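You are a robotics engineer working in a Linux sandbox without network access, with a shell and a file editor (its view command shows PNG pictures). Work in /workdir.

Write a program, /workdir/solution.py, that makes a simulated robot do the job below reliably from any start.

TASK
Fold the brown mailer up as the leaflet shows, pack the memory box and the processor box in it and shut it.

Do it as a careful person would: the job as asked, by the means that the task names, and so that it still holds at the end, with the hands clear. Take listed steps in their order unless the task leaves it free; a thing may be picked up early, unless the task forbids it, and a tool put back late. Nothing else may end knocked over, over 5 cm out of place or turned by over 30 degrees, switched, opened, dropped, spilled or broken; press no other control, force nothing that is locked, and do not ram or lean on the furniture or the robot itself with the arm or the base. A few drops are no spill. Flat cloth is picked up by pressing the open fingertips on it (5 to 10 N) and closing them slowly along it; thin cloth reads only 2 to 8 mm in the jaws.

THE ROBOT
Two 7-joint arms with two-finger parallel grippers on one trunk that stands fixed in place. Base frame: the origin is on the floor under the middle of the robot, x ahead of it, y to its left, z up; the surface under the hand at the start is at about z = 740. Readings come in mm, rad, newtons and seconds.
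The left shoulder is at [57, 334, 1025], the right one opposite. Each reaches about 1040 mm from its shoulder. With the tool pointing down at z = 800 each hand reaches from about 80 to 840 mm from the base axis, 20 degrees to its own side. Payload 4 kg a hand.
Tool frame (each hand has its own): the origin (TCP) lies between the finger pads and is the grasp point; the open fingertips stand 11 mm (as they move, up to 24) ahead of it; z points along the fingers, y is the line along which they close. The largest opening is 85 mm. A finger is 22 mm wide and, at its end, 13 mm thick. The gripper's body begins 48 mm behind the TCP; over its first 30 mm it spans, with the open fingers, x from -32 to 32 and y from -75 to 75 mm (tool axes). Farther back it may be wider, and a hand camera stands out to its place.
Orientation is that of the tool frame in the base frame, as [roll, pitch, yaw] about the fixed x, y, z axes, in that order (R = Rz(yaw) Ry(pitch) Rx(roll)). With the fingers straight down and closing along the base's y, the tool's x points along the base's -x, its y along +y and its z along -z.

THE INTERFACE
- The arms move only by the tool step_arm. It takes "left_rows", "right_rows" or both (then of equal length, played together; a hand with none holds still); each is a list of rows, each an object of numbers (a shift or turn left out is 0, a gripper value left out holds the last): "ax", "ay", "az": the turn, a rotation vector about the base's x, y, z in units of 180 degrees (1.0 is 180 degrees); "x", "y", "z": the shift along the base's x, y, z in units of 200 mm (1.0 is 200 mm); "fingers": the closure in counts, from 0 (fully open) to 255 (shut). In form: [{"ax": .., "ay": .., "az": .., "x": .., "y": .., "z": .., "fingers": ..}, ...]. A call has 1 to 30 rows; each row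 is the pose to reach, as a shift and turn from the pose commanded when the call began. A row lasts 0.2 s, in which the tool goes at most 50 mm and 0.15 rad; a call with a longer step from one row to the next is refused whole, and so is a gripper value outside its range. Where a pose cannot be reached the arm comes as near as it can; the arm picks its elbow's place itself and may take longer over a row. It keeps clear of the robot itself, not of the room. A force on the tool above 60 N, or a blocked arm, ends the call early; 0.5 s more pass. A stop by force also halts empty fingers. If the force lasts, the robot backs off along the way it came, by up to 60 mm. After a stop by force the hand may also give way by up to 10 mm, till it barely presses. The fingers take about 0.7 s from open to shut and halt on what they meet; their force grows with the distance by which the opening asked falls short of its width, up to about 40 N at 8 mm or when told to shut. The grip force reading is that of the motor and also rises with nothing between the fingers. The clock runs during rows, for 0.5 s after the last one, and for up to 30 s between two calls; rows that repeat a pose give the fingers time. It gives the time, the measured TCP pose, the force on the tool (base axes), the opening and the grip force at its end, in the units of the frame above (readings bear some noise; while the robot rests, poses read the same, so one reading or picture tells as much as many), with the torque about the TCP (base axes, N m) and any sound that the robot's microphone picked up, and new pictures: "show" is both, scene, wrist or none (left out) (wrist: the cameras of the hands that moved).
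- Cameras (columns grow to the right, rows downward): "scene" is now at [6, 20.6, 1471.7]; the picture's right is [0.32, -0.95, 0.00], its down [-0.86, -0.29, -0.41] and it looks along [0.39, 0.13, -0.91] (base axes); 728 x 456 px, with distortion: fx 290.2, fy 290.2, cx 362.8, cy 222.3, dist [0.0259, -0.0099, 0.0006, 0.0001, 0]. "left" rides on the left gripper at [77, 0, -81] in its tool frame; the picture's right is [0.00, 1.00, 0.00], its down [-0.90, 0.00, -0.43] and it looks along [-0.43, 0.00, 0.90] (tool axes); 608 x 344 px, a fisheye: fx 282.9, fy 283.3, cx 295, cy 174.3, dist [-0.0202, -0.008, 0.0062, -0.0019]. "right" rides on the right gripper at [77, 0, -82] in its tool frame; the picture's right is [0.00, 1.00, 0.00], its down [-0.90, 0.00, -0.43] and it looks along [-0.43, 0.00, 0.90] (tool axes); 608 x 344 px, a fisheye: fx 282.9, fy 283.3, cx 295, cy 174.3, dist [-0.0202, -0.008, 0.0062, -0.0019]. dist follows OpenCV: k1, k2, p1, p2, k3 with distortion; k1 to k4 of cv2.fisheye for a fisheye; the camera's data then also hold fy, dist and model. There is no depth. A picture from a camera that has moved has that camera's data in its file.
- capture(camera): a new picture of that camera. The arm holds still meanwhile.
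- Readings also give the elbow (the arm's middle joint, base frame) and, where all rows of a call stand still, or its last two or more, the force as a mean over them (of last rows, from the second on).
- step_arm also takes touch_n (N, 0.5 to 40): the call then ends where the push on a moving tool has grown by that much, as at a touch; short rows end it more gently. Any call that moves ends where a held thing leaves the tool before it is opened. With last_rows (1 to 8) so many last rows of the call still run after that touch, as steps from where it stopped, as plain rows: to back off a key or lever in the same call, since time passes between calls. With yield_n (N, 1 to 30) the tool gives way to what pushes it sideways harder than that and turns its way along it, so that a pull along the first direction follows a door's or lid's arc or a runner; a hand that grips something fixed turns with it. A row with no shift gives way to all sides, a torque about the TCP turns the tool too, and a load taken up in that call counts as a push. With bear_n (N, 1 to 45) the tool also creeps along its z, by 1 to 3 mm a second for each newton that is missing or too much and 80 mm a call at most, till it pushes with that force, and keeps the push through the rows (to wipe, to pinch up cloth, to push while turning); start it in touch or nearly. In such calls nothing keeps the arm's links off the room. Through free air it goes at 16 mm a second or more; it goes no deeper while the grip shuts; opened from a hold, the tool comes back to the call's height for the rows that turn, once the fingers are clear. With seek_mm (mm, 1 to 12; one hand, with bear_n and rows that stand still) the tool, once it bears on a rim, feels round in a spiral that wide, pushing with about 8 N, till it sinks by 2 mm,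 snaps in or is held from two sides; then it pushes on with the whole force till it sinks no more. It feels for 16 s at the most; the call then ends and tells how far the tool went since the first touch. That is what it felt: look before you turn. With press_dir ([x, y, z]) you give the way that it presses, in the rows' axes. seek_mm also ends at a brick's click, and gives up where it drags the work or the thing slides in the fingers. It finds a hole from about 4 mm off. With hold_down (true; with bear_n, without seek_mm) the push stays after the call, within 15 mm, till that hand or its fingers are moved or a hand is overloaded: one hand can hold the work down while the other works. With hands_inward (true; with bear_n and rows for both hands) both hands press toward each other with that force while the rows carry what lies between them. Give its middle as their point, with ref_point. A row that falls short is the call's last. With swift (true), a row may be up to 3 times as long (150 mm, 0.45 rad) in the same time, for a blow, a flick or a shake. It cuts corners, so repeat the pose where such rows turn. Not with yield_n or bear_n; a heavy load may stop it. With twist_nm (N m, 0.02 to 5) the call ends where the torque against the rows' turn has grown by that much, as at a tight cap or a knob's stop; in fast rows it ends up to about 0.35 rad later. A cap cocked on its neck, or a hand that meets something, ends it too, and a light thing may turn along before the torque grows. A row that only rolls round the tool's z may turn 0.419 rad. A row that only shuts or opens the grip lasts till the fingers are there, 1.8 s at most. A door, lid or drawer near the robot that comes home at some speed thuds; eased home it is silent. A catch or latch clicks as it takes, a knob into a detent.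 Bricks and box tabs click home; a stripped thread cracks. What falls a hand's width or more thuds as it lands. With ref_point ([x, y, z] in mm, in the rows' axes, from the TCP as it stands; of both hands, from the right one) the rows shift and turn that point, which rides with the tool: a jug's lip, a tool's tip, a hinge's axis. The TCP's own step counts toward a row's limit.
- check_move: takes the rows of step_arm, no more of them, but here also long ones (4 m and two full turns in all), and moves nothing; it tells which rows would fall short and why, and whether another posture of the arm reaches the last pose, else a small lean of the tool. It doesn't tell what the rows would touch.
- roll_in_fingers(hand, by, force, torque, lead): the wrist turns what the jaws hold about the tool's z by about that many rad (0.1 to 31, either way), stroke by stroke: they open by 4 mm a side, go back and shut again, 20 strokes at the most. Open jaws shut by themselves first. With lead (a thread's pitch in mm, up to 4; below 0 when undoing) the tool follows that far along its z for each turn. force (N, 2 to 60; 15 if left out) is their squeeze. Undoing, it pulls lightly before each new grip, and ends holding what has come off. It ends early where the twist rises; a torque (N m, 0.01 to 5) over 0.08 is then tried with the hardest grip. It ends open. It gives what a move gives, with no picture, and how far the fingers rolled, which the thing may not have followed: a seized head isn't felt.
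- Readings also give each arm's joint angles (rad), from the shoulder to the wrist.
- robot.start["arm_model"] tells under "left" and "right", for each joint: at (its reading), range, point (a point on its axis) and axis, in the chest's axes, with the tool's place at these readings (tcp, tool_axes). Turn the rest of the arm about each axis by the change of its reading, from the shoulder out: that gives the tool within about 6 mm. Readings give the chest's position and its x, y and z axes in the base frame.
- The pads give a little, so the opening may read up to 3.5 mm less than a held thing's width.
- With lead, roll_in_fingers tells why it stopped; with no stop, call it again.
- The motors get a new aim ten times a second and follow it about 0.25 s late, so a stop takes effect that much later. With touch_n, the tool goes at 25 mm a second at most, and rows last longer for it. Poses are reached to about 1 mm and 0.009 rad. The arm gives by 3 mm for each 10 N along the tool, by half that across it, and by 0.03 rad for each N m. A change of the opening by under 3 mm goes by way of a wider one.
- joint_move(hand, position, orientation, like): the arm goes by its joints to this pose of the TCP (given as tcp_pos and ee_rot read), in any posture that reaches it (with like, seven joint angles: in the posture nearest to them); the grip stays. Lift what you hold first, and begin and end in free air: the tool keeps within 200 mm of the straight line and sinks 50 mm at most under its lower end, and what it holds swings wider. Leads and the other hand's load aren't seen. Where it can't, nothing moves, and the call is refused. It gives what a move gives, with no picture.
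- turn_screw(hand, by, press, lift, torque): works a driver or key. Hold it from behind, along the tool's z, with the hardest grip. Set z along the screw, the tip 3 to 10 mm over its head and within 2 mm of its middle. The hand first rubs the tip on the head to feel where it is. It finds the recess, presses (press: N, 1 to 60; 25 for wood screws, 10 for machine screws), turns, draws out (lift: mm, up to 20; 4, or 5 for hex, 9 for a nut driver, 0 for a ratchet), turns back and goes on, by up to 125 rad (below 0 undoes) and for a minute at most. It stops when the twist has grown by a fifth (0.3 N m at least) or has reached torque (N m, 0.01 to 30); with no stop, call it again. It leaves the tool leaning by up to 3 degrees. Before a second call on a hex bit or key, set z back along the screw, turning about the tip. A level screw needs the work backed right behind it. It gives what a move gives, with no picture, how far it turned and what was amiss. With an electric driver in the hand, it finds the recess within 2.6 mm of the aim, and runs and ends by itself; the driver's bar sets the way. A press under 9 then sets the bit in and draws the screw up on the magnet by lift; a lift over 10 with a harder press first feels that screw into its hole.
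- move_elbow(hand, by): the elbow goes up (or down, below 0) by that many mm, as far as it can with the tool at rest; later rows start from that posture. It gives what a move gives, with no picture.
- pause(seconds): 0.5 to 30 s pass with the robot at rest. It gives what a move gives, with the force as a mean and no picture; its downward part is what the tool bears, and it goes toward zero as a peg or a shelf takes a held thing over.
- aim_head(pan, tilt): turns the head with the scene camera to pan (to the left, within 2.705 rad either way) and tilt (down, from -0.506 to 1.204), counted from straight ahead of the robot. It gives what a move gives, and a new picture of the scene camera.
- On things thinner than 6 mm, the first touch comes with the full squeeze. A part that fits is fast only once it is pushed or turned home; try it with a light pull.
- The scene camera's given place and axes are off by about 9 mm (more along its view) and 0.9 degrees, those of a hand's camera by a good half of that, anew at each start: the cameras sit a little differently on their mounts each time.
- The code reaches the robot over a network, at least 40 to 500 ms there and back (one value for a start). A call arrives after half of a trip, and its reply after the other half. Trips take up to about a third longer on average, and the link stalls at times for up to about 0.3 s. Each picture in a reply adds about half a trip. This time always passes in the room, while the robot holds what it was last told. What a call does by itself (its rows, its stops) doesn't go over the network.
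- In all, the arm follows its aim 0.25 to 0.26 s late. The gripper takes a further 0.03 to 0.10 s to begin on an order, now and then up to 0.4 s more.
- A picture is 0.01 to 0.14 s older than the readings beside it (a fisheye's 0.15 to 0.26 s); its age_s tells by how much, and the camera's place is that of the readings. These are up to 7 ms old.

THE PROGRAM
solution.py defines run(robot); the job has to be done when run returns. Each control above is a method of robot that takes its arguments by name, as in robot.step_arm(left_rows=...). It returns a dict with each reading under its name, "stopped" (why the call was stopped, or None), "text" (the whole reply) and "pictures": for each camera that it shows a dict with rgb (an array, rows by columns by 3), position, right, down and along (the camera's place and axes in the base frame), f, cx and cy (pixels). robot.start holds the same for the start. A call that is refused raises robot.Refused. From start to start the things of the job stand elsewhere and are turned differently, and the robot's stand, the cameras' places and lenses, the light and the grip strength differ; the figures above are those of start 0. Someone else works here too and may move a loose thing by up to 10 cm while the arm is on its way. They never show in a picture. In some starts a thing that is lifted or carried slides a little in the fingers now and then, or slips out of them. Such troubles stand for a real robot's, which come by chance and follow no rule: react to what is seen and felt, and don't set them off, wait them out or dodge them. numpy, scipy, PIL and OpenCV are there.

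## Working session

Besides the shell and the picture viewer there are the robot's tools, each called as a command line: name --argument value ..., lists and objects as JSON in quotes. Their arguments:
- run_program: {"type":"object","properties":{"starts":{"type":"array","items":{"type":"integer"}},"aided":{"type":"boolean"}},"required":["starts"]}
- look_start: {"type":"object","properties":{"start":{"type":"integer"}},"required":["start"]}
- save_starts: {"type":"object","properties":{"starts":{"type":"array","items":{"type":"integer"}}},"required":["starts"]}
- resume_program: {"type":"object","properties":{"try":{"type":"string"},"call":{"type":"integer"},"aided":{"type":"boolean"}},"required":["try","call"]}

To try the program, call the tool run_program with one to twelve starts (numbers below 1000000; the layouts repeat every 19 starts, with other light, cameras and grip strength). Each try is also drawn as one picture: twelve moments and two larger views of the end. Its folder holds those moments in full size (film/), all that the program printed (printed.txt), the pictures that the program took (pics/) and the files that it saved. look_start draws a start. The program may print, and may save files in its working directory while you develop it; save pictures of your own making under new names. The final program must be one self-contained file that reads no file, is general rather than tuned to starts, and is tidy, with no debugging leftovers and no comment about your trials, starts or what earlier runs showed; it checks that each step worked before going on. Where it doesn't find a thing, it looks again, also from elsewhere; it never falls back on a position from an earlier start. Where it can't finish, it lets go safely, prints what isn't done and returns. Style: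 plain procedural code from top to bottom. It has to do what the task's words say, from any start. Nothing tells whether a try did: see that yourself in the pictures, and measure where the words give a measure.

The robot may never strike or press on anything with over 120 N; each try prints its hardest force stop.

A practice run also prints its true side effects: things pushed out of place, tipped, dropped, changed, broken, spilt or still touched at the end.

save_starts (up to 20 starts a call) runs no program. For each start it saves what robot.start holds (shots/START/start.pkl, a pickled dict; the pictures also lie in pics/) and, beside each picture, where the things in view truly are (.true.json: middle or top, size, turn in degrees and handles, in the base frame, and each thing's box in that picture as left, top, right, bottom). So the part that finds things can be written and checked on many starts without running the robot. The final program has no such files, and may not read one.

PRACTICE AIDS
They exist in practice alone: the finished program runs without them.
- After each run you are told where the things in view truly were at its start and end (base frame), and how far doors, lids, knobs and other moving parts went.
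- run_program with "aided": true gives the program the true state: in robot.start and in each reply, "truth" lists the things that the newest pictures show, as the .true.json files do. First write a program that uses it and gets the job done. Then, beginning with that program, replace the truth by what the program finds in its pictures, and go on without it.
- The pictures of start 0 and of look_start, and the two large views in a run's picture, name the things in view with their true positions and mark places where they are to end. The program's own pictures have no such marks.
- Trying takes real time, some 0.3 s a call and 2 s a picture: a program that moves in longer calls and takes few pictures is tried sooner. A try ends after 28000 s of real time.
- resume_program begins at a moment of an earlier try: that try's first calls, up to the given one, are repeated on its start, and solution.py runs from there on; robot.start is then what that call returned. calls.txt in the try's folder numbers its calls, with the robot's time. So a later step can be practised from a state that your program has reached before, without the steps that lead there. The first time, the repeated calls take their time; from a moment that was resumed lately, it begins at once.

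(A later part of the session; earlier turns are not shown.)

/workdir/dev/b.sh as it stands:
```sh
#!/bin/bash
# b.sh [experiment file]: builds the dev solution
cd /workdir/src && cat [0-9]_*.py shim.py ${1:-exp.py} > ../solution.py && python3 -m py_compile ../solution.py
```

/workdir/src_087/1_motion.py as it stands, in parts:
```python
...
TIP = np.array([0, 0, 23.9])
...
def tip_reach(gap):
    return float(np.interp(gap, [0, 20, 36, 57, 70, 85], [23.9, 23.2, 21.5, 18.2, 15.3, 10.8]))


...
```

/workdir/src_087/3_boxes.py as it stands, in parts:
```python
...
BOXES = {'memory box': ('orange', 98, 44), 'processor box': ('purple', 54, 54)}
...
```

View /workdir/tmp/b.png

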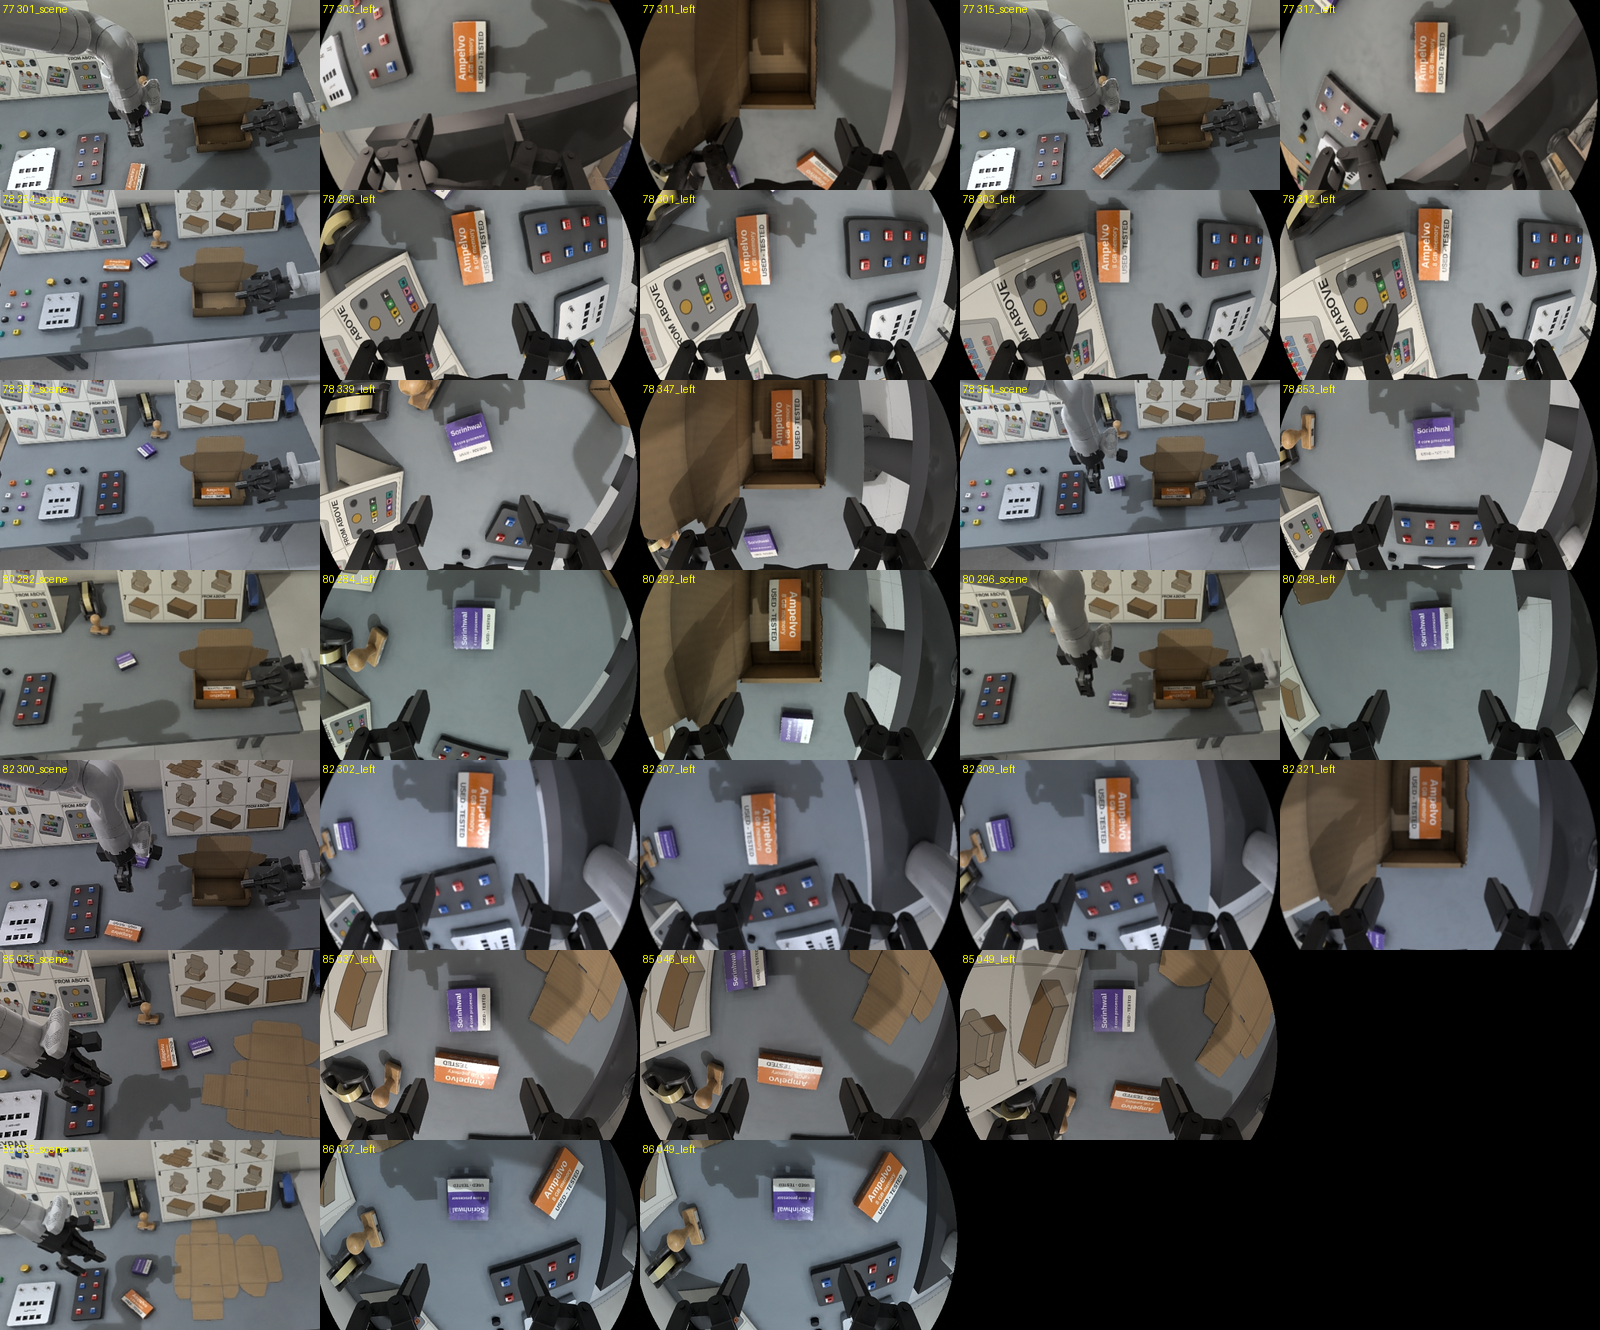

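```bash
cd /workdir && cat src/shim.py dev/m.sh; cat dev/m.py | head -60; ls runs | tail -30 | tr '\n' ' '; ls runs/084_start74
```

```text
# ================================================================ dev shim
import pickle, glob, os, time, sys
np.set_printoptions(precision=1, suppress=True, linewidth=200)
DEV = SimpleNamespace(n=0, T={}, log=None, aided=False, robot=None, shots=0)
SHORT = {'front wall': 'F', 'back wall': 'B', 'lid': 'Lid', 'tuck flap': 'Tk'}
for _s in ('left', 'right'):
    for _k, _v in {'front ear': 'fe', 'back ear': 'be', 'outer wall': 'ow', 'wall top': 'wt', 'inner wall': 'iw', 'lid wing': 'wg'}.items():
        SHORT[_s + ' ' + _k] = _s[0].upper() + _v


def log(*a):
    print(*a, file=DEV.log, flush=True)


def truth_line(r):
    T = {t['name']: t for t in r.get('truth') or []}
    DEV.T.update(T); DEV.fresh = {**getattr(DEV, 'last', {}), **T}; DEV.last = T
    m = T.get('brown mailer')
    s = '(%.0f,%.0f,%.0f|%.0f,%d)' % (*m['centre'], m['yaw'], m['tilt']) if m else ''
    return s + ' ' + ' '.join('%s=%.0f' % (v, T['brown mailer ' + k]['now']) for k, v in SHORT.items()
                              if 'brown mailer ' + k in T and abs(T['brown mailer ' + k]['now']) > 2.5)


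class Proxy:
    def __init__(self, robot):
        self.r = robot; self.start = robot.start; self.Refused = robot.Refused

    def __getattr__(self, name):
        def call(**kw):
            r = getattr(self.r, name)(**kw); DEV.n += 1
            keep = ' | '.join(l for l in r['text'].split('\n') if not l.startswith(('time:', 'left_', 'right_', 'chest', 'head pan', 'left joints', 'right joints', 'stops so far')))
            keep = keep.replace("the force on the tool changed by as much as was asked; the commanded pose now lies on the row's line, as far along as the tool got", 'TOUCH')
            s = '[%d] %s %s' % (DEV.n, r.get('time', ''), name)
            if 'left_tcp_pos' in r:
                for h in HANDS:
                    if h + '_rows' in kw or kw.get('hand') == h or name == 'pause':
                        R = Rotation.from_euler('xyz', r[h + '_ee_rot']).as_matrix()
                        s += ' %s tip%s F%s g%.0f' % (h[0].upper(), to_mailer(vec(*r[h + '_tcp_pos']) + R @ TIP), vec(*r[h + '_contact_force']) @ yawed(now.place[2]), r[h + '_finger_gap'])
                with open('joints.txt', 'a') as f:
                    print(DEV.n, *[x for h in HANDS for x in list(r[h + '_tcp_pos']) + list(r[h + '_ee_rot']) + list(r[h + '_joint angles']) + list(r[h + '_elbow'])], file=f)
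            if r.get('pictures'):
                s += ' TRUE ' + truth_line(r)
                DEV.shots += 1
                pickle.dump(dict(pictures=r['pictures'], truth=r.get('truth'), reply={k: v for k, v in now.reply.items() if k not in ('pictures', 'truth')}, place=now.place, n=DEV.n, angles=dict(getattr(now, 'angles', {})), mounts=getattr(now, 'mounts', None), table=now.table), open('shot_%03d.pkl' % DEV.n, 'wb'))
            log(s, keep)
            return r
        return call


def mark(tag, *more):
    s = ''
    if DEV.aided and (tag in DEV.cams or DEV.cams.get('*')) and tag not in ('box', 'spot', 'spots', 'blank', 'target', 'table', 'inside', 'gripped'):
        for cam in (DEV.cams or {}).get(tag, (DEV.cams or {}).get('*', ['scene'])):
            s += ' ' + truth_line(now.robot.capture(camera=cam))
    f = ' '.join('%s%s' % (h[0].upper(), force(h)) for h in HANDS if length(force(h)) > 2.5)
    if tag == 'blank' and DEV.aided: s = '%s true%s' % (now.place, truth_line(dict(truth=list(DEV.last.values()))))
    log('## [%d]' % DEV.n, tag, *more, f, s)


def save(stage):
    pickle.dump({k: v for k, v in vars(now).items() if k not in ('robot', 'reply')}, open('state_%s.pkl' % stage, 'wb'))
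    log('## STAGE', stage, 'call', DEV.n, 'time', now.reply.get('time'))


def dev_start(robot, resume=None, n=0, cams=None, **more):
    DEV.log = open('log.txt', 'w'); DEV.aided = 'truth' in robot.start; DEV.cams = {'*': ['scene']} if cams is None else cams; DEV.n = n
    truth_line(robot.start)
    now.robot = Proxy(robot); now.reply = robot.start; now.clicked = False; now.holding = set()
    now.place = vec(0, 0, 0); now.table = 740.0
    if resume:
        vars(now).update(pickle.load(open('/workdir/runs/%s_start%s/state_%s.pkl' % (resume[0], os.getcwd().split('start')[-1].split('_')[0], resume[1]), 'rb')))
        if 'left_tcp_pos' not in now.reply:
            wait(0.5)
    else:
        now.aim = {}
        for h in HANDS:
            trust_readings(h)



KEYS = {'front': 'F', 'back': 'B', 'lid': 'Lid', 'flap': 'Tk'}
for _s in HANDS:
    for _k, _v in {'front ear': 'fe', 'back ear': 'be', 'outer': 'ow', 'top': 'wt', 'inner': 'iw', 'wing': 'wg'}.items():
        KEYS[_s + ' ' + _k] = _s[0].upper() + _v
INV = {v: 'brown mailer ' + k for k, v in SHORT.items()}


def seen(tag, agreement, expected, *more):
    s = ''
    if DEV.aided:
        m = DEV.T['brown mailer']; e = now.place - (*m['centre'][:2], m['yaw']); e[2] = wrap(e[2]); s = 'err(%.0f,%.0f,%.0f)' % tuple(e)
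    for k, v in KEYS.items():
        t = DEV.fresh.get(INV[v], {}).get('now', now.angles[k]) if DEV.aided else now.angles[k]
        if k in expected or abs(t - now.angles[k]) > 7:
            s += ' %s=%.0f/%.0f' % (v, now.angles[k], t)
    log('## [%d] SEEN' % DEV.n, tag, '%.2f' % agreement, '(%.0f,%.0f,%.0f)' % tuple(now.place), s, *more)


def true_box(name):
    t = DEV.T.get(name)
    return 'true(%.0f,%.0f,%.0f|%.0f,%d)' % (*t['centre'], t['yaw'] % 180, t['tilt']) if t else ''


def dev_jobs(robot, jobs):
    DEVARGS.update(DEVARGS.get('by', {}).get(int(os.getcwd().split('start')[-1].split('_')[0]), {}))
    dev_start(robot, **DEVARGS)
    jobs = jobs[:DEVARGS.get('stop')]; DEV.total = len(jobs)
    return jobs[int(DEVARGS['resume'][1]) + 1:] if 'resume' in DEVARGS else jobs
#!/bin/bash
# m.sh run_start from-stage [exclude pattern] [width]
sed -n "/STAGE $2/,\$p" /workdir/runs/${1/_/_start}/log.txt | grep -E "^## |lick|thud" | grep -vE "${3:- box | spots }" | sed -e 's/  */ /g' -e 's/^## //' -e 's/,74[12]|/|/' -E -e 's/ [LR][fb]e=(8[6-9]|9[01])\b//g' -e 's/ [LR](ow=(89|90|91)|wt=9[4-7]|iw=8[34])\b//g' | cut -c1-${4:-200}
#!/usr/bin/env python3
"""montage: m.py [run] [-c cols] [-s scale] [-crop l,t,r,b] patterns..."""
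import sys,glob,os
from PIL import Image, ImageDraw
a=sys.argv[1:]; cols=2; sc=1; crop=None; run=sorted(glob.glob('/workdir/runs/*/'))[-1]; pats=[]; out='/workdir/tmp/a.png'
while a:
    x=a.pop(0)
    if x=='-c': cols=int(a.pop(0))
    elif x=='-s': sc=float(a.pop(0))
    elif x=='-o': out='/workdir/tmp/'+a.pop(0)+'.png'
    elif x=='-r': run=glob.glob('/workdir/runs/*'+a.pop(0)+'_*/')[0]
    elif x=='-crop': crop=tuple(int(v) for v in a.pop(0).split(','))
    else: pats.append(x)
fs=[]
for p in pats: fs+=sorted(glob.glob(run+'pics/*'+p+'*.png')) if '/' not in p else sorted(glob.glob(run+p+'*.png'))
fs=[f for f in fs if '/000_' not in f]
ims=[]
for f in fs:
    im=Image.open(f).convert('RGB')
    if crop: im=im.crop(crop)
    im=im.resize((int(im.width*sc),int(im.height*sc)),Image.LANCZOS); ImageDraw.Draw(im).text((3,3),os.path.basename(f),fill=(255,255,0)); ims.append(im)
w=max(i.width for i in ims); h=max(i.height for i in ims); cols=min(cols,len(ims))
M=Image.new('RGB',(w*cols,h*((len(ims)+cols-1)//cols)))
for k,i in enumerate(ims): M.paste(i,((k%cols)*w,(k//cols)*h))
M.save(out); print([os.path.basename(f) for f in fs],M.size)
084_start72 084_start73 084_start74 084_start75 085_start0 085_start1 085_start32 085_start4 085_start51 085_start6 085_start7 085_start9 086_start0 086_start1 086_start32 086_start4 086_start51 086_start7 087_start76 087_start77 087_start78 087_start79 087_start80 087_start81 087_start82 087_start83 087_start84 087_start85 087_start86 087_start87 calls.txt
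film
film.png
joints.txt
log.txt
pics
printed.txt
shot_003.pkl
shot_004.pkl
shot_009.pkl
shot_011.pkl
shot_013.pkl
shot_015.pkl
shot_018.pkl
shot_020.pkl
shot_022.pkl
shot_024.pkl
shot_025.pkl
shot_026.pkl
shot_027.pkl
shot_028.pkl
shot_030.pkl
shot_040.pkl
shot_041.pkl
shot_042.pkl
shot_044.pkl
shot_054.pkl
shot_055.pkl
shot_056.pkl
shot_062.pkl
shot_068.pkl
shot_072.pkl
shot_073.pkl
shot_084.pkl
shot_085.pkl
shot_091.pkl
shot_092.pkl
shot_105.pkl
shot_106.pkl
shot_111.pkl
shot_112.pkl
shot_123.pkl
shot_124.pkl
shot_132.pkl
shot_133.pkl
shot_137.pkl
shot_138.pkl
shot_144.pkl
shot_145.pkl
shot_156.pkl
shot_157.pkl
shot_162.pkl
shot_163.pkl
shot_174.pkl
shot_175.pkl
shot_186.pkl
shot_187.pkl
shot_209.pkl
shot_210.pkl
shot_221.pkl
shot_222.pkl
shot_233.pkl
shot_234.pkl
shot_251.pkl
shot_252.pkl
shot_254.pkl
shot_255.pkl
shot_256.pkl
shot_258.pkl
shot_260.pkl
shot_262.pkl
shot_270.pkl
shot_271.pkl
shot_272.pkl
shot_274.pkl
shot_276.pkl
shot_291.pkl
shot_292.pkl
shot_293.pkl
shot_295.pkl
shot_296.pkl
shot_297.pkl
shot_299.pkl
shot_301.pkl
shot_315.pkl
shot_316.pkl
shot_317.pkl
shot_319.pkl
shot_320.pkl
shot_325.pkl
shot_326.pkl
shot_337.pkl
shot_338.pkl
shot_344.pkl
shot_345.pkl
shot_355.pkl
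shot_356.pkl
shot_360.pkl
shot_361.pkl
shot_372.pkl
shot_373.pkl
solution.py
state_0.pkl
state_1.pkl
state_2.pkl
state_3.pkl
state_4.pkl
state_5.pkl
state_6.pkl
state_7.pkl
```

```bash
cd /workdir && grep -n "def grip_height" -A 34 src/3_boxes.py; grep -n "def put_in" -A 22 src/3_boxes.py
```

```text
71:def grip_height(name):
72-    return 8 - TIP[2] + tip_reach(BOXES[name][2])
73-
74-
75-def holds_box(name):
76-    return abs(gap('left') + 1.5 - BOXES[name][2]) < 4.5
77-
78-
79-def pick_up(name):
80-    """Grips a box near its top with the left hand and lifts it. Returns where it lay, with the hand's heading."""
81-    wide = BOXES[name][2]
82-    place = now.boxes[name]
83-    for _ in range(6):
84-        view = np.r_[place[:2], box_tool(name, place)]
85-        come_down('left', at_box(view, 105, closure(wide + 22), 35), 105)
86-        place = box_in(take('left'), name, grid(view[:2] - 150, view[:2] + 150, 1.5, now.table + BOX_HEIGHT + 1))
87-        if place is None:
88-            place = find_box(name)
89-            continue
90-        if length(place[:2] - view[:2]) > 25:
91-            continue
92-        place[2] = view[2] + wrap(place[2] - view[2], 90)
93-        come_down('left', at_box(place, 24, closure(wide + 22)), 60)
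94-        if not move('left', [at_box(place, grip_height(name))], 5, touch_n=5):
95-            grip('left', SHUT)
96-            mark('gripped', gap('left'))  #dev
97-            if holds_box(name):
98-                play({'left': route('left', [at_box(place, 14), at_box(place, 45)], 12)})
99-                if holds_box(name):
100-                    return place
101-            grip('left', closure(wide + 22))
102-        move('left', [at_box(place, 60)], 20, 0)
103-    raise Trouble('the %s could not be picked up' % name)
104-
105-
172:def put_in(name, floor):
173-    """Fetches a box and lowers it into the mailer as far as the fingers have room."""
174-    move('left', [upright(-250, -20, 105)], 45, 0)
175-    now.boxes[name] = find_box(name)
176-    pick_up(name)
177-    come_down('left', upright(-190, -20, 70), 45)
178-    if holds_box(name):
179-        move('left', [upright(-180, -20, 95), upright(-120, -20, 95), upright(-10, -20, 85)], 35)
180-    if holds_box(name):
181-        low = floor + grip_height(name)
182-        move('left', [upright(-10, -17, 58), upright(-10, -2, low + 22), upright(-10, 0, low + 14)], 7)
183-        for above in (10, 6, 3, 0, -3):
184-            if force('left')[2] < 4:
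185-                move('left', [upright(-10, 0, low + above)], rest=1)
186-        mark('lowered', fingertip('left'))  #dev
187-        grip('left', closure(BOXES[name][2] + 6))
188-        move('left', [upright(-10, 0, low + 22), upright(-10, -14, 65), upright(-10, -22, 100)], 10, 0)
189-
190-
191-def draw_to_middle(u, top):
192-    """Slides a box in the mailer by a fingertip on its top, out of the way of the wings."""
193-    come_down('left', upright(u, -4, top + 10, SHUT), 100)
194-    if move('left', [upright(u, -4, top - 4)], 3, 0, touch_n=4):
```

```bash
cd /workdir && sed -n '/STAGE 3/,/STAGE 4/p' runs/084_start74/log.txt | cut -c1-330 | sed -n 8,52p; for s in 64 65 66 67 68 69 70 71 72 73 74 75; do echo -n "$s: "; grep -E "lowered" runs/084_start$s/log.txt | cut -d' ' -f4- | tr -s ' ' | tr '\n' ';'; echo; done; grep -l "left the tool" runs/*/log.txt
```

```text
[257] 666.0 step_arm L tip[-251.9  -20.5  104. ] F[ 0.3 -1.   0.6] g85 
[258]  capture TRUE   taken
## [258] box memory box [494. 192.  20.] 0.18 0.24  R[ 0.4  0.4 34.9] 
[259] 671.7 joint_move L tip[-561.2 -114.7  236. ] F[0.2 0.2 0.6] g85 
[260]  capture TRUE   taken
## [260] box memory box [524. 165. 106.] 0.70 0.72  R[ 0.1  1.1 35.1] 
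[261] 675.9 step_arm L tip[-337.2   69.2  105. ] F[-0.2  0.3 -1. ] g66 
[262]  capture TRUE   taken
## [262] box memory box [525.5 168.  110. ] 0.93 0.52  R[ 0.8  0.1 35.4] 
[263] 679.1 step_arm L tip[-306.7   82.    23.3] F[ 0.4 -0.6  0.3] g66 
[264] 681.3 step_arm L tip[-306.5   80.6    4.8] F[-1.1 -0.4 -1. ] g66 
[265] 683.4 step_arm L tip[-307.1   80.8    4.6] F[-0.3 -0.2  0.9] g44 
## [265] gripped 43.6 R[ 0.9 -0.3 35. ] 
[266] 685.2 step_arm L tip[-307.2   81.7   46. ] F[ 0.5 -0.6 -0.1] g44 
[267] 688.0 step_arm L tip[-190.3  -20.4   71.8] F[-0.1  0.3  0.9] g0 stopped in row 9 (left hand): the held thing left the tool; the commanded pose is now the measured one
[268] 689.2 step_arm L tip[-190.7  -19.7   69.6] F[-0.6 -0.2  0.4] g0 
[269] 692.0 step_arm L tip[-75.6 -17.9 109.8] F[ 0.1  0.3 -0.6] g85 
[270]  capture TRUE   taken
[271]  capture TRUE   taken
## [271] SEEN left 0.95 (431,-136,-92) 
[272]  capture TRUE   taken
## [272] inside memory box 0   R[ 1.1 -0.3 35.3] 
[273] 695.9 step_arm L tip[-250.2  -19.9  103.6] F[-0.6  0.5 -0.5] g85 
[274]  capture TRUE   taken
## [274] box memory box [449.  81.  92.] 0.71 0.66  R[ 1.   0.5 35.6] 
[275] 699.0 step_arm L tip[-252.1    6.8  103.9] F[ 0.4 -0.4  0. ] g66 
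[276]  capture TRUE   taken
## [276] box memory box [447.5  82.5  92. ] 0.91 0.62  R[-0.5  1.3 34.7] 
[277] 702.1 step_arm L tip[-219.4    7.2   23. ] F[-0.4 -0.7 -0.2] g66 
[278] 704.2 step_arm L tip[-219.     7.6    6.3] F[ 0.1 -0.5  0.4] g66 
[279] 706.3 step_arm L tip[-219.2    7.9    6.4] F[ 0.3 -0.1  1.9] g44 
## [279] gripped 43.8 R[ 0.8 -0.3 35. ] 
[280] 708.0 step_arm L tip[-219.2    8.    46.2] F[ 0.5  0.2 -0.7] g44 
[281] 710.2 step_arm L tip[-190.8  -20.9   70.6] F[0.1 0.2 0.1] g44 
[282] 712.9 step_arm L tip[ -8.8 -17.9  86.7] F[-0.2  0.3  0.4] g44 
[283] 716.6 step_arm L tip[-9.  -2.2 21.6] F[ 0.2 -4.5  2.7] g44 
[284] 718.0 step_arm L tip[-8.7 -2.4 17.5] F[ 0.1 -5.4  2.8] g44 
[285] 719.3 step_arm L tip[-9.1 -2.6 15. ] F[ 0.1 -5.1  3.9] g44 
[286] 720.7 step_arm L tip[-8.4 -2.7 11.5] F[ 0.8 -5.8  3.3] g44 
[287] 722.0 step_arm L tip[-8.  -2.5 10.2] F[ 2.6 -5.   4.9] g44 
## [287] lowered [-8.  -2.5 10.2] L[ 2.6 -5.   4.9] R[-0.4  1.1 33.8] 
[288] 723.7 step_arm L tip[-7.6 -5.5  8.9] F[ 0.2 -4.9 -1.9] g50 
[289] 726.8 step_arm L tip[ -9.9 -23.5 100.3] F[-1.1  0.5  0. ] g51 
[290] 729.3 step_arm L tip[-74.5 -18.7 109.6] F[-0.7 -0.7 -0.2] g85 
[291]  capture TRUE   taken
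64: [-8.1 -1.9 16.4] L[-1. -5.6 6.2] R[ 0.9 0.9 34.7] ;[-9.2 -0.1 29.8] L[-0.9 -3.3 4.5] R[ 0. 0.9 34. ] ;
65: [-9.9 -1.7 19. ] L[-0.9 -5.7 8.9] R[ 0.8 1.8 34.6] ;[-9.5 0.3 29.9] L[ 0.1 -3.3 4.2] R[ 0.7 0.5 34.4] ;
66: [-7.7 -2. 15.6] L[-0.1 -5.6 5.1] R[ 1.6 0.1 34.6] ;[-8.8 0.2 29.7] L[-0.9 -3.8 4. ] R[ 0.5 0.7 34.4] ;
67: [-8.7 -1.9 19.1] L[ 0.3 -5. 4.4] R[ 1.9 0.4 34.1] ;[-9.1 0.3 28.2] L[ 0.8 -3.5 5. ] R[ 1.6 0.6 37.1] ;
68: [-10.4 -2.7 17.1] L[-0.3 -7.2 5.2] R[ 0.4 -0.4 34.6] ;[-9.9 -1. 23.3] L[-0.2 -4.3 6.1] R[ 1.6 0.9 35.4] ;
69: [-9.3 -2.8 11.3] L[ 1.6 -5.8 5.2] R[ 0.5 -0.6 34.8] ;[-9.3 -0.5 27.6] L[ 0.6 -2.9 4.5] R[ 0.7 1.3 33.6] ;
70: [-9.2 -2. 16.5] L[-0.9 -6.4 5.8] R[ 0.4 1.5 34.6] ;[-10.8 1.5 30. ] L[-0.9 -2.5 4. ] R[-0.8 1.8 35.5] ;
71: [-8.7 -0.1 23.5] L[ 0. -5.4 4.4] R[ 2.2 0.6 34.3] ;[-9.6 1. 26.2] L[ 0.8 -3.2 5.8] R[ 1.4 1. 35.2] ;
72: [-8.9 -1.9 15.3] L[-0.3 -6.1 4.7] R[ 1.1 0.6 34. ] ;[-8.2 -1. 25.1] L[ 0.6 -4.8 4.1] R[ 3.2 0.9 34.4] ;
73: [-8.3 -2.1 19. ] L[ 1. -4.6 4.3] R[ 2.1 1. 35.8] ;[-9.5 -0.9 27.6] L[-0.2 -3.8 4.2] R[ 1.6 0.6 34.6] ;
74: [-8. -2.5 10.2] L[ 2.6 -5. 4.9] R[-0.4 1.1 33.8] ;[-8.7 0.7 28.5] L[ 0.7 -3.8 4.8] R[-0.2 0.7 34.2] ;
75: [-7.7 2.4 24. ] L[-1.3 -5.1 5.5] R[-0.6 -0.1 34.7] ;[-10. -2. 24.9] L[ 0.2 -4.4 4.3] R[ 0.3 1.5 35.3] ;
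runs/039_start10/log.txt
runs/043_start10/log.txt
runs/044_start10/log.txt
runs/051_start10/log.txt
runs/056_start10/log.txt
runs/071_start10/log.txt
runs/071_start5/log.txt
runs/072_start10/log.txt
runs/075_start11/log.txt
runs/075_start14/log.txt
runs/077_start14/log.txt
runs/077_start3/log.txt
runs/077_start4/log.txt
runs/079_start45/log.txt
runs/081_start46/log.txt
runs/084_start65/log.txt
runs/084_start66/log.txt
runs/084_start74/log.txt
```

```bash
cd /workdir && for r in 084_start65 084_start66 081_start46 079_start45 077_start3 077_start4 077_start14 075_start11 075_start14; do echo "== $r"; grep -B3 -A1 "left the tool" runs/$r/log.txt | tr -s ' ' | cut -c1-150; done
```

```text
== 084_start65
[341] capture TRUE taken
## [341] SEEN left 0.98 (416,-128,-96) 
[342] 703.6 step_arm L tip[-16.5 83.5 151.6] F[-0.3 0.2 0.8] g62 
[343] 708.8 step_arm L tip[-17. -21.8 92. ] F[ 0.9 -0.8 1. ] g43 stopped in row 23 (left hand): the held thing left the tool; the commanded pose is no
[344] 709.8 step_arm L tip[-16. -22.9 86. ] F[-2.2 -0.7 13.4] g44 
== 084_start66
[382] capture TRUE taken
## [382] SEEN left 0.91 (419,-129,-95) 
[383] 789.0 step_arm L tip[-14.7 83.1 151.3] F[-0.8 -0.2 0. ] g62 
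[384] 793.8 step_arm L tip[-15.8 -22.1 98.1] F[ 1.3 -2.1 0.5] g46 stopped in row 21 (left hand): the held thing left the tool; the commanded pose is n
[385] 795.2 step_arm L tip[-16. -25. 80.3] F[1.6 0.7 2.6] g44 
## [385] lid down L[1.6 0.7 2.6] R[ 3.5 2.3 24. ] 
[386] 797.0 step_arm R tip[ 79. -36.5 81.3] F[0.3 0.1 0.4] g0 
[387] 798.8 step_arm R tip[308.8 -35.5 171.4] F[-0.1 -0. -0.9] g0 
[388] 801.4 step_arm L tip[ -7.2 -36.4 75.9] F[-0.2 0.7 -0.5] g41 stopped in row 11 (left hand): the held thing left the tool; the commanded pose is n
[389] 802.2 step_arm L tip[ -6. -38.2 74.6] F[0.2 0.2 1.5] g41 
== 081_start46
[32] 68.4 step_arm L tip[-252.4 20.6 2.6] F[0.5 0.1 0.1] g76 
[33] 70.2 step_arm L tip[-252.9 20.2 3.1] F[-0.1 0.2 0. ] g54 
## [33] gripped 54.1 
[34] 72.6 step_arm L tip[-253.1 20.3 44.5] F[ 0.1 -0.3 -0.1] g0 stopped in row 4 (left hand): the held thing left the tool; the commanded pose is now 
[35] 73.6 step_arm L tip[-251.8 20. 45.4] F[-0.1 1.2 1.8] g0 
--
[41] 83.0 step_arm L tip[-251.1 20.2 2.6] F[ 0.2 -0.2 -0.1] g76 
[42] 84.9 step_arm L tip[-251.1 20.4 3. ] F[-0.3 -0.2 2.3] g54 
## [42] gripped 54.0 
[43] 87.1 step_arm L tip[-250.3 19.6 45.3] F[-0.3 0.5 -1.1] g0 stopped in row 4 (left hand): the held thing left the tool; the commanded pose is now t
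[44] 88.1 step_arm L tip[-251.3 20.6 44.2] F[-0.1 0.6 0.3] g0 
== 079_start45
[382] capture TRUE taken
## [382] SEEN left 0.98 (428,-128,-96) 
[383] 779.6 step_arm L tip[-15.3 84.2 151.8] F[ 1. 0.3 -0.3] g62 
[384] 784.9 step_arm L tip[-17.3 -24.8 85.7] F[-1.2 -0. 0.2] g43 stopped in row 24 (left hand): the held thing left the tool; the commanded pose is no
[385] 785.7 step_arm L tip[-16.4 -25.2 83.2] F[-0.8 0.1 8.3] g43 
== 077_start3
[33] 68.0 step_arm L tip[ 77.7 -243.1 2.5] F[-1.2 0.2 -0.5] g54 
## [33] gripped 54.0 
[34] 69.5 step_arm L tip[ 79.2 -243.9 44.4] F[-0.4 -0.6 -1.3] g54 
[35] 70.7 step_arm L tip[ 38.9 -266.8 45.8] F[ 0.8 -0.6 0. ] g0 stopped in row 3 (left hand): the held thing left the tool; the commanded pose is now 
[36] capture TRUE (448,-145,741|166,0) taken
== 077_start4
## [403] lid down L[-2.2 2.3 1.4] R[ 2.8 1.9 23.6] (444,-128,741|-93,0) F=85 Lid=61 Tk=114 Lfe=89 Lwt=95 Lwg=94 Rfe=90 Rbe=90 Row=90 Rwt=96 Riw=83 Rwg
[404] 717.5 step_arm R tip[ 79.1 -34.8 79.9] F[ 2.3 -0.4 -1.8] g0 
[405] 719.4 step_arm R tip[306.5 -37.5 170.4] F[-0.1 0.9 0.7] g0 
[406] 722.1 step_arm L tip[ -6.2 -38.4 75.6] F[0.6 0. 2. ] g40 stopped in row 11 (left hand): the held thing left the tool; the commanded pose is now 
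[407] 723.6 step_arm L tip[ -6.4 -38.3 74.4] F[-0.1 0.5 0.4] g42 
== 077_start14
[42] 99.2 step_arm L tip[ -76.5 -248.4 2.1] F[ 1.1 -0.2 -0.1] g55 
## [42] gripped 54.6 
[43] 100.6 step_arm L tip[ -76.4 -248.4 45.2] F[ 0.8 -0.2 -1. ] g55 
[44] 102.4 step_arm L tip[ -52.9 -383.8 31.3] F[-0.6 -1.3 -1.8] g0 stopped in row 6 (left hand): the held thing left the tool; the commanded pose is n
[45] 103.6 step_arm L tip[ -54.4 -383.7 9.6] F[ 0.4 0.1 -0.3] g0 
== 075_start11
[316] 624.6 step_arm L tip[-273.2 115.1 2.5] F[ 0. -0.6 -0.6] g54 
## [316] gripped 54.1 R[ 1.7 1.2 35.8] 
[317] 626.1 step_arm L tip[-272.5 115.6 45.3] F[-0.2 -0.6 -0.6] g54 
[318] 628.8 step_arm L tip[-191. -19.8 69.6] F[ 0. -0.2 0.2] g0 stopped in row 9 (left hand): the held thing left the tool; the commanded pose is now 
[319] 629.8 step_arm L tip[-188.9 -20.4 70.3] F[ 0.1 0.3 -0.2] g0 
== 075_start14
[349] capture TRUE (388,-94,741|-94,0) F=86 B=88 Lid=23 Tk=47 Lfe=89 Lbe=89 Low=90 Lwt=95 Liw=84 Lwg=10 Rwt=96 taken
[350] capture TRUE (388,-94,741|-94,0) F=86 B=88 Lid=23 Tk=47 Lfe=89 Lbe=89 Low=90 Lwt=95 Liw=84 Lwg=10 Rwt=96 taken
## [350] SEEN left 0.61 (389,-93,-94) err(1,1,0) B=96/88 Lid=-1/23 Lwg=0/10
[351] 670.4 step_arm L tip[-119.9 13.3 130. ] F[ 0.5 -0.7 -1.2] g0 stopped in row 1 (left hand): the held thing left the tool; the commanded pose is n
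[352] 672.2 step_arm L tip[-150. -16. 130.6] F[-0.7 -0.7 0. ] g0 
```

```bash
cd /workdir && cat > src/exp.py <<'E'
DEVARGS = dict(stop=1, cams={})


def grip_height(name):
    return 2.5 - TIP[2] + tip_reach(BOXES[name][2])
E
bash dev/b.sh && echo built
```

```text
built
```

run_program --starts '[86,46,3,14]' --aided true

```text
start 86: the program ran to its end; ended at 152 s after 79 calls; force stops 0; side effects: none; picture: runs/088_start86/film.png
truly, at the start (base frame, mm): brown mailer middle [455.0, -89.0, 741.0], turned 176.0 degrees; memory box middle [321.0, 141.0, 748.0], turned -135.0 degrees; brown mailer inside top [454.0, -93.0, 742.0], turned 176.0 degrees; processor box middle [457.0, 129.0, 748.0], turned -18.0 degrees; key switch middle [439.0, 274.0, 756.0], turned -90.0 degrees; key switch middle [439.0, 316.0, 756.0], turned -90.0 degrees; key switch middle [395.0, 274.0, 756.0], turned -90.0 degrees; key switch middle [395.0, 316.0, 756.0], turned -90.0 degrees; key switch middle [351.0, 274.0, 756.0], turned -90.0 degrees; switch holder middle [373.0, 295.0, 747.0], turned -90.0 degrees; key switch middle [351.0, 316.0, 756.0], turned -90.0 degrees; rubber stamp middle [635.0, 115.0, 779.0], turned -100.0 degrees; small knob middle [483.0, 402.0, 748.0], turned -90.0 degrees; key switch middle [307.0, 274.0, 756.0], turned -90.0 degrees; brown mailer lid middle [444.0, -245.0, 741.0], turned to -0.0 degrees (shut 90.0, open 0.0); brown mailer left lid wing middle [542.0, -253.0, 741.0], turned to 0.0 degrees (shut 90.0, open 0.0)
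truly, at the end (base frame, mm): brown mailer middle [358.0, -125.0, 741.0], turned -93.0 degrees; memory box middle [547.0, 314.0, 748.0], turned -135.0 degrees; brown mailer inside top [362.0, -125.0, 742.0], turned -93.0 degrees; processor box middle [564.0, 195.0, 748.0], turned -17.0 degrees; key switch middle [351.0, 274.0, 756.0], turned -90.0 degrees; key switch middle [395.0, 274.0, 756.0], turned -90.0 degrees; key switch middle [307.0, 274.0, 756.0], turned -90.0 degrees; brown mailer left inner wall middle [366.0, 49.0, 741.0], turned to 0.1 degrees (shut 90.0, open 0.0); brown mailer right inner wall middle [350.0, -298.0, 741.0], turned to 0.2 degrees (shut 90.0, open 0.0); key switch middle [439.0, 274.0, 756.0], turned -90.0 degrees; switch holder middle [373.0, 295.0, 747.0], turned -90.0 degrees; brown mailer left wall top middle [364.0, 20.0, 741.0], turned to -0.2 degrees (shut 90.0, open 0.0); key switch middle [351.0, 316.0, 756.0], turned -90.0 degrees; brown mailer right wall top middle [352.0, -269.0, 741.0], turned to -0.2 degrees (shut 90.0, open 0.0); key switch middle [395.0, 316.0, 756.0], turned -90.0 degrees; key switch middle [307.0, 316.0, 756.0], turned -90.0 degrees
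truly, parts that move: brown mailer lid turns from 90 (shut) to 0 (open) degrees: -0 at the start, -0 to 0.1 on the way, 0.1 at the end; brown mailer left lid wing turns from 90 (shut) to 0 (open) degrees: 0 at the start, 0 to 0.2 on the way, 0.2 at the end; brown mailer tuck flap turns from 90 (shut) to 0 (open) degrees: -0 at the start, -0 to -0 on the way, 0 at the end; brown mailer front wall turns from 90 (shut) to 0 (open) degrees: 0 at the start, -0.2 to 0.1 on the way, 0.1 at the end; brown mailer back wall turns from 90 (shut) to 0 (open) degrees: -0 at the start, -0 to -0 on the way, 0 at the end; brown mailer right outer wall turns from 90 (shut) to 0 (open) degrees: -0 at the start, -0.1 to -0 on the way, -0 at the end; brown mailer left outer wall turns from 90 (shut) to 0 (open) degrees: -0 at the start, -0 to -0 on the way, -0 at the end; brown mailer right back ear turns from 90 (shut) to 0 (open) degrees: 0 at the start, 0 to 0.2 on the way, 0.1 at the end
The mailer is folded, packed and shut.

start 46: the program ran to its end; ended at 133 s after 67 calls; force stops 0; side effects: none; picture: runs/088_start46/film.png
truly, at the start (base frame, mm): brown mailer middle [446.0, -120.0, 741.0], turned -99.0 degrees; memory box middle [403.0, 151.0, 748.0], turned -76.0 degrees; brown mailer inside top [450.0, -121.0, 742.0], turned -99.0 degrees; processor box middle [508.0, 126.0, 748.0], turned -171.0 degrees; brown mailer right wall top middle [423.0, -263.0, 741.0], turned to -0.0 degrees (shut 90.0, open 0.0); brown mailer right inner wall middle [419.0, -292.0, 741.0], turned to -0.0 degrees (shut 90.0, open 0.0); brown mailer right back ear middle [506.0, -237.0, 741.0], turned to 0.0 degrees (shut 90.0, open 0.0); brown mailer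 right outer wall middle [428.0, -233.0, 741.0], turned to -0.0 degrees (shut 90.0, open 0.0); brown mailer right lid wing middle [587.0, -242.0, 741.0], turned to 0.0 degrees (shut 90.0, open 0.0); key switch middle [445.0, 324.0, 756.0], turned -90.0 degrees; key switch middle [401.0, 324.0, 756.0], turned -90.0 degrees; brown mailer right front ear middle [353.0, -212.0, 741.0], turned to -0.0 degrees (shut 90.0, open 0.0); key switch middle [489.0, 324.0, 756.0], turned -90.0 degrees; key switch middle [357.0, 324.0, 756.0], turned -90.0 degrees; brown mailer back wall middle [524.0, -133.0, 741.0], turned to -0.0 degrees (shut 90.0, open 0.0); brown mailer left inner wall middle [474.0, 51.0, 741.0], turned to -0.0 degrees (shut 90.0, open 0.0)
truly, at the end (base frame, mm): brown mailer middle [408.0, -124.0, 741.0], turned -93.0 degrees; memory box middle [400.0, 180.0, 748.0], turned -76.0 degrees; brown mailer inside top [412.0, -124.0, 742.0], turned -93.0 degrees; processor box middle [529.0, 172.0, 748.0], turned -172.0 degrees; brown mailer right inner wall middle [400.0, -297.0, 741.0], turned to 0.2 degrees (shut 90.0, open 0.0); brown mailer left inner wall middle [416.0, 50.0, 741.0], turned to 0.2 degrees (shut 90.0, open 0.0); brown mailer right wall top middle [401.0, -268.0, 741.0], turned to -0.1 degrees (shut 90.0, open 0.0); brown mailer left wall top middle [415.0, 20.0, 741.0], turned to -0.1 degrees (shut 90.0, open 0.0); key switch middle [401.0, 324.0, 756.0], turned -90.0 degrees; key switch middle [445.0, 324.0, 756.0], turned -90.0 degrees; key switch middle [357.0, 324.0, 756.0], turned -90.0 degrees; key switch middle [489.0, 324.0, 756.0], turned -90.0 degrees; brown mailer right outer wall middle [403.0, -238.0, 741.0], turned to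 -0.0 degrees (shut 90.0, open 0.0); brown mailer left outer wall middle [414.0, -10.0, 741.0], turned to -0.0 degrees (shut 90.0, open 0.0); switch holder middle [423.0, 345.0, 747.0], turned -90.0 degrees; brown mailer left front ear middle [336.0, -15.0, 741.0], turned to 0.1 degrees (shut 90.0, open 0.0)
truly, parts that move: brown mailer right wall top turns from 90 (shut) to 0 (open) degrees: -0 at the start, -0.1 to -0 on the way, -0.1 at the end; brown mailer right inner wall turns from 90 (shut) to 0 (open) degrees: -0 at the start, -0 to 0.2 on the way, 0.2 at the end; brown mailer right back ear turns from 90 (shut) to 0 (open) degrees: 0 at the start, 0 to 0 on the way, 0 at the end; brown mailer right outer wall turns from 90 (shut) to 0 (open) degrees: -0 at the start, -0 to -0 on the way, -0 at the end; brown mailer right lid wing turns from 90 (shut) to 0 (open) degrees: 0 at the start, 0 to 0 on the way, 0 at the end; brown mailer right front ear turns from 90 (shut) to 0 (open) degrees: -0 at the start, -0 to -0 on the way, 0 at the end; brown mailer back wall turns from 90 (shut) to 0 (open) degrees: -0 at the start, -0 to -0 on the way, 0 at the end; brown mailer left inner wall turns from 90 (shut) to 0 (open) degrees: -0 at the start, -0 to 0.2 on the way, 0.2 at the end
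The mailer is folded, packed and shut.

start 3: the program ran to its end; ended at 169 s after 86 calls; force stops 0; side effects: none; picture: runs/088_start3/film.png
truly, at the start (base frame, mm): brown mailer middle [448.0, -145.0, 741.0], turned 166.0 degrees; memory box middle [324.0, 71.0, 748.0], turned 5.0 degrees; brown mailer inside top [447.0, -149.0, 742.0], turned 166.0 degrees; processor box middle [430.0, 112.0, 748.0], turned 155.0 degrees; key switch middle [489.0, 274.0, 756.0], turned -90.0 degrees; key switch middle [445.0, 274.0, 756.0], turned -90.0 degrees; brown mailer left back ear middle [532.0, -246.0, 741.0], turned to 0.0 degrees (shut 90.0, open 0.0); key switch middle [489.0, 316.0, 756.0], turned -90.0 degrees; brown mailer back wall middle [429.0, -222.0, 741.0], turned to -0.0 degrees (shut 90.0, open 0.0); key switch middle [401.0, 274.0, 756.0], turned -90.0 degrees; brown mailer left lid wing middle [505.0, -323.0, 741.0], turned to 0.0 degrees (shut 90.0, open 0.0); key switch middle [445.0, 316.0, 756.0], turned -90.0 degrees; brown mailer lid middle [410.0, -297.0, 741.0], turned to -0.0 degrees (shut 90.0, open 0.0); switch holder middle [423.0, 295.0, 747.0], turned -90.0 degrees; brown mailer left outer wall middle [559.0, -173.0, 741.0], turned to -0.0 degrees (shut 90.0, open 0.0); rubber stamp middle [685.0, 115.0, 779.0], turned -100.0 degrees
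truly, at the end (base frame, mm): brown mailer middle [395.0, -125.0, 741.0], turned -92.0 degrees; memory box middle [595.0, 257.0, 748.0], turned 6.0 degrees; brown mailer inside top [399.0, -126.0, 742.0], turned -92.0 degrees; processor box middle [596.0, 136.0, 748.0], turned 154.0 degrees; key switch middle [401.0, 274.0, 756.0], turned -90.0 degrees; key switch middle [357.0, 274.0, 756.0], turned -90.0 degrees; key switch middle [445.0, 274.0, 756.0], turned -90.0 degrees; brown mailer right inner wall middle [388.0, -299.0, 741.0], turned to 0.3 degrees (shut 90.0, open 0.0); brown mailer left inner wall middle [401.0, 48.0, 741.0], turned to 0.2 degrees (shut 90.0, open 0.0); key switch middle [489.0, 274.0, 756.0], turned -90.0 degrees; switch holder middle [423.0, 295.0, 747.0], turned -90.0 degrees; brown mailer right wall top middle [389.0, -270.0, 741.0], turned to -0.3 degrees (shut 90.0, open 0.0); key switch middle [401.0, 316.0, 756.0], turned -90.0 degrees; brown mailer left wall top middle [400.0, 19.0, 741.0], turned to -0.2 degrees (shut 90.0, open 0.0); key switch middle [357.0, 316.0, 756.0], turned -90.0 degrees; key switch middle [445.0, 316.0, 756.0], turned -90.0 degrees
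truly, parts that move: brown mailer left back ear turns from 90 (shut) to 0 (open) degrees: 0 at the start, 0 to 0.4 on the way, 0.4 at the end; brown mailer back wall turns from 90 (shut) to 0 (open) degrees: -0 at the start, -0.1 to -0 on the way, 0 at the end; brown mailer left lid wing turns from 90 (shut) to 0 (open) degrees: 0 at the start, 0 to 0.3 on the way, 0.3 at the end; brown mailer lid turns from 90 (shut) to 0 (open) degrees: -0 at the start, -0 to 0.1 on the way, 0.1 at the end; brown mailer left outer wall turns from 90 (shut) to 0 (open) degrees: -0 at the start, -0.1 to -0 on the way, -0 at the end; brown mailer left wall top turns from 90 (shut) to 0 (open) degrees: -0 at the start, -0.3 to 0.6 on the way, -0.2 at the end; brown mailer tuck flap turns from 90 (shut) to 0 (open) degrees: -0 at the start, -0 to 0.2 on the way, 0.2 at the end; brown mailer right lid wing turns from 90 (shut) to 0 (open) degrees: 0 at the start, 0 to 0.3 on the way, 0.3 at the end
The mailer is folded, packed and shut.

start 14: the program ran to its end; ended at 168 s after 81 calls; force stops 0; side effects: none; picture: runs/088_start14/film.png
truly, at the start (base frame, mm): brown mailer middle [419.0, -226.0, 741.0], turned 167.0 degrees; memory box middle [270.0, -8.0, 748.0], turned -85.0 degrees; brown mailer inside top [418.0, -230.0, 742.0], turned 167.0 degrees; processor box middle [511.0, -61.0, 748.0], turned 59.0 degrees; large knob middle [483.0, 468.0, 748.0], turned -90.0 degrees; brown mailer left lid wing middle [481.0, -402.0, 741.0], turned to 0.0 degrees (shut 90.0, open 0.0); small knob middle [483.0, 410.0, 748.0], turned -90.0 degrees; brown mailer left back ear middle [505.0, -325.0, 741.0], turned to 0.0 degrees (shut 90.0, open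 0.0); brown mailer lid middle [385.0, -380.0, 741.0], turned to -0.0 degrees (shut 90.0, open 0.0); brown mailer back wall middle [402.0, -304.0, 741.0], turned to -0.0 degrees (shut 90.0, open 0.0); small knob middle [483.0, 352.0, 748.0], turned -90.0 degrees; brown mailer tuck flap middle [369.0, -453.0, 741.0], turned to -0.0 degrees (shut 90.0, open 0.0); brown mailer left outer wall middle [530.0, -251.0, 741.0], turned to -0.0 degrees (shut 90.0, open 0.0); brown mailer left wall top middle [560.0, -258.0, 741.0], turned to -0.0 degrees (shut 90.0, open 0.0); keypad case middle [348.0, 410.0, 757.0], turned -90.0 degrees; leaflet middle [737.0, 410.0, 873.0], turned -90.0 degrees
truly, at the end (base frame, mm): brown mailer middle [350.0, -124.0, 741.0], turned -92.0 degrees; memory box middle [545.0, 251.0, 748.0], turned -86.0 degrees; brown mailer inside top [354.0, -124.0, 742.0], turned -92.0 degrees; processor box middle [557.0, 135.0, 748.0], turned 60.0 degrees; key switch middle [351.0, 224.0, 756.0], turned -90.0 degrees; key switch middle [395.0, 224.0, 756.0], turned -90.0 degrees; key switch middle [307.0, 224.0, 756.0], turned -90.0 degrees; switch holder middle [373.0, 245.0, 747.0], turned -90.0 degrees; key switch middle [351.0, 266.0, 756.0], turned -90.0 degrees; key switch middle [395.0, 266.0, 756.0], turned -90.0 degrees; key switch middle [307.0, 266.0, 756.0], turned -90.0 degrees; brown mailer right inner wall middle [344.0, -298.0, 741.0], turned to 0.2 degrees (shut 90.0, open 0.0); brown mailer left inner wall middle [355.0, 50.0, 741.0], turned to 0.1 degrees (shut 90.0, open 0.0); brown mailer right wall top middle [345.0, -268.0, 741.0], turned to -0.1 degrees (shut 90.0, open 0.0); brown mailer left wall top middle [354.0, 20.0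, 741.0], turned to -0.1 degrees (shut 90.0, open 0.0); brown mailer right outer wall middle [346.0, -238.0, 741.0], turned to 0.0 degrees (shut 90.0, open 0.0)
truly, parts that move: brown mailer left lid wing turns from 90 (shut) to 0 (open) degrees: 0 at the start, 0 to 0.3 on the way, 0.3 at the end; brown mailer left back ear turns from 90 (shut) to 0 (open) degrees: 0 at the start, 0 to 0.2 on the way, 0.2 at the end; brown mailer lid turns from 90 (shut) to 0 (open) degrees: -0 at the start, -0 to 0.1 on the way, 0.1 at the end; brown mailer back wall turns from 90 (shut) to 0 (open) degrees: -0 at the start, -0 to 0.1 on the way, 0 at the end; brown mailer tuck flap turns from 90 (shut) to 0 (open) degrees: -0 at the start, -0 to 0.1 on the way, 0.1 at the end; brown mailer left outer wall turns from 90 (shut) to 0 (open) degrees: -0 at the start, -0 to -0 on the way, -0 at the end; brown mailer left wall top turns from 90 (shut) to 0 (open) degrees: -0 at the start, -0.3 to 0.1 on the way, -0.1 at the end; brown mailer right lid wing turns from 90 (shut) to 0 (open) degrees: 0 at the start, 0 to 0.3 on the way, 0.3 at the end
The mailer is folded, packed and shut.
```

```bash
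cd /workdir && cp final_087.py solution.py; for r in runs/088_*; do echo "== $r"; grep -E "gripped|left the tool|thud" -B1 $r/log.txt | tr -s ' ' | cut -c1-150; done
```

```text
== runs/088_start14
[33] 83.8 step_arm L tip[ -53.9 -183.6 -1.7] F[ 0.9 -0.7 2.6] g55 
## [33] gripped 54.7 L[ 0.9 -0.7 2.6] 
--
[47] 106.7 step_arm L tip[ 195.3 -179.8 -1.6] F[-0.4 -0.6 0.1] g44 
## [47] gripped 44.3 
== runs/088_start3
[33] 66.9 step_arm L tip[ 79.1 -245.4 -3.4] F[-0.1 0.1 0.2] g54 
## [33] gripped 54.2 
--
[47] 94.8 step_arm L tip[ 172.9 -180.4 -0.3] F[ 0.4 0.3 -0.1] g44 
## [47] gripped 43.9 
== runs/088_start46
[33] 68.2 step_arm L tip[-252.4 20.5 -2.7] F[0.3 0. 0. ] g54 
## [33] gripped 54.0 
--
[47] 96.8 step_arm L tip[-261.7 -86. -0.7] F[ 0.4 0.2 -0.3] g44 
## [47] gripped 44.0 
== runs/088_start86
[33] 67.7 step_arm L tip[ 12. -217.5 -2.2] F[ 0.4 0.2 -1.1] g54 
## [33] gripped 54.5 
--
[47] 91.7 step_arm L tip[ 147.4 -220.6 -0.6] F[-0.1 -0. 1.2] g44 
## [47] gripped 43.9 
```

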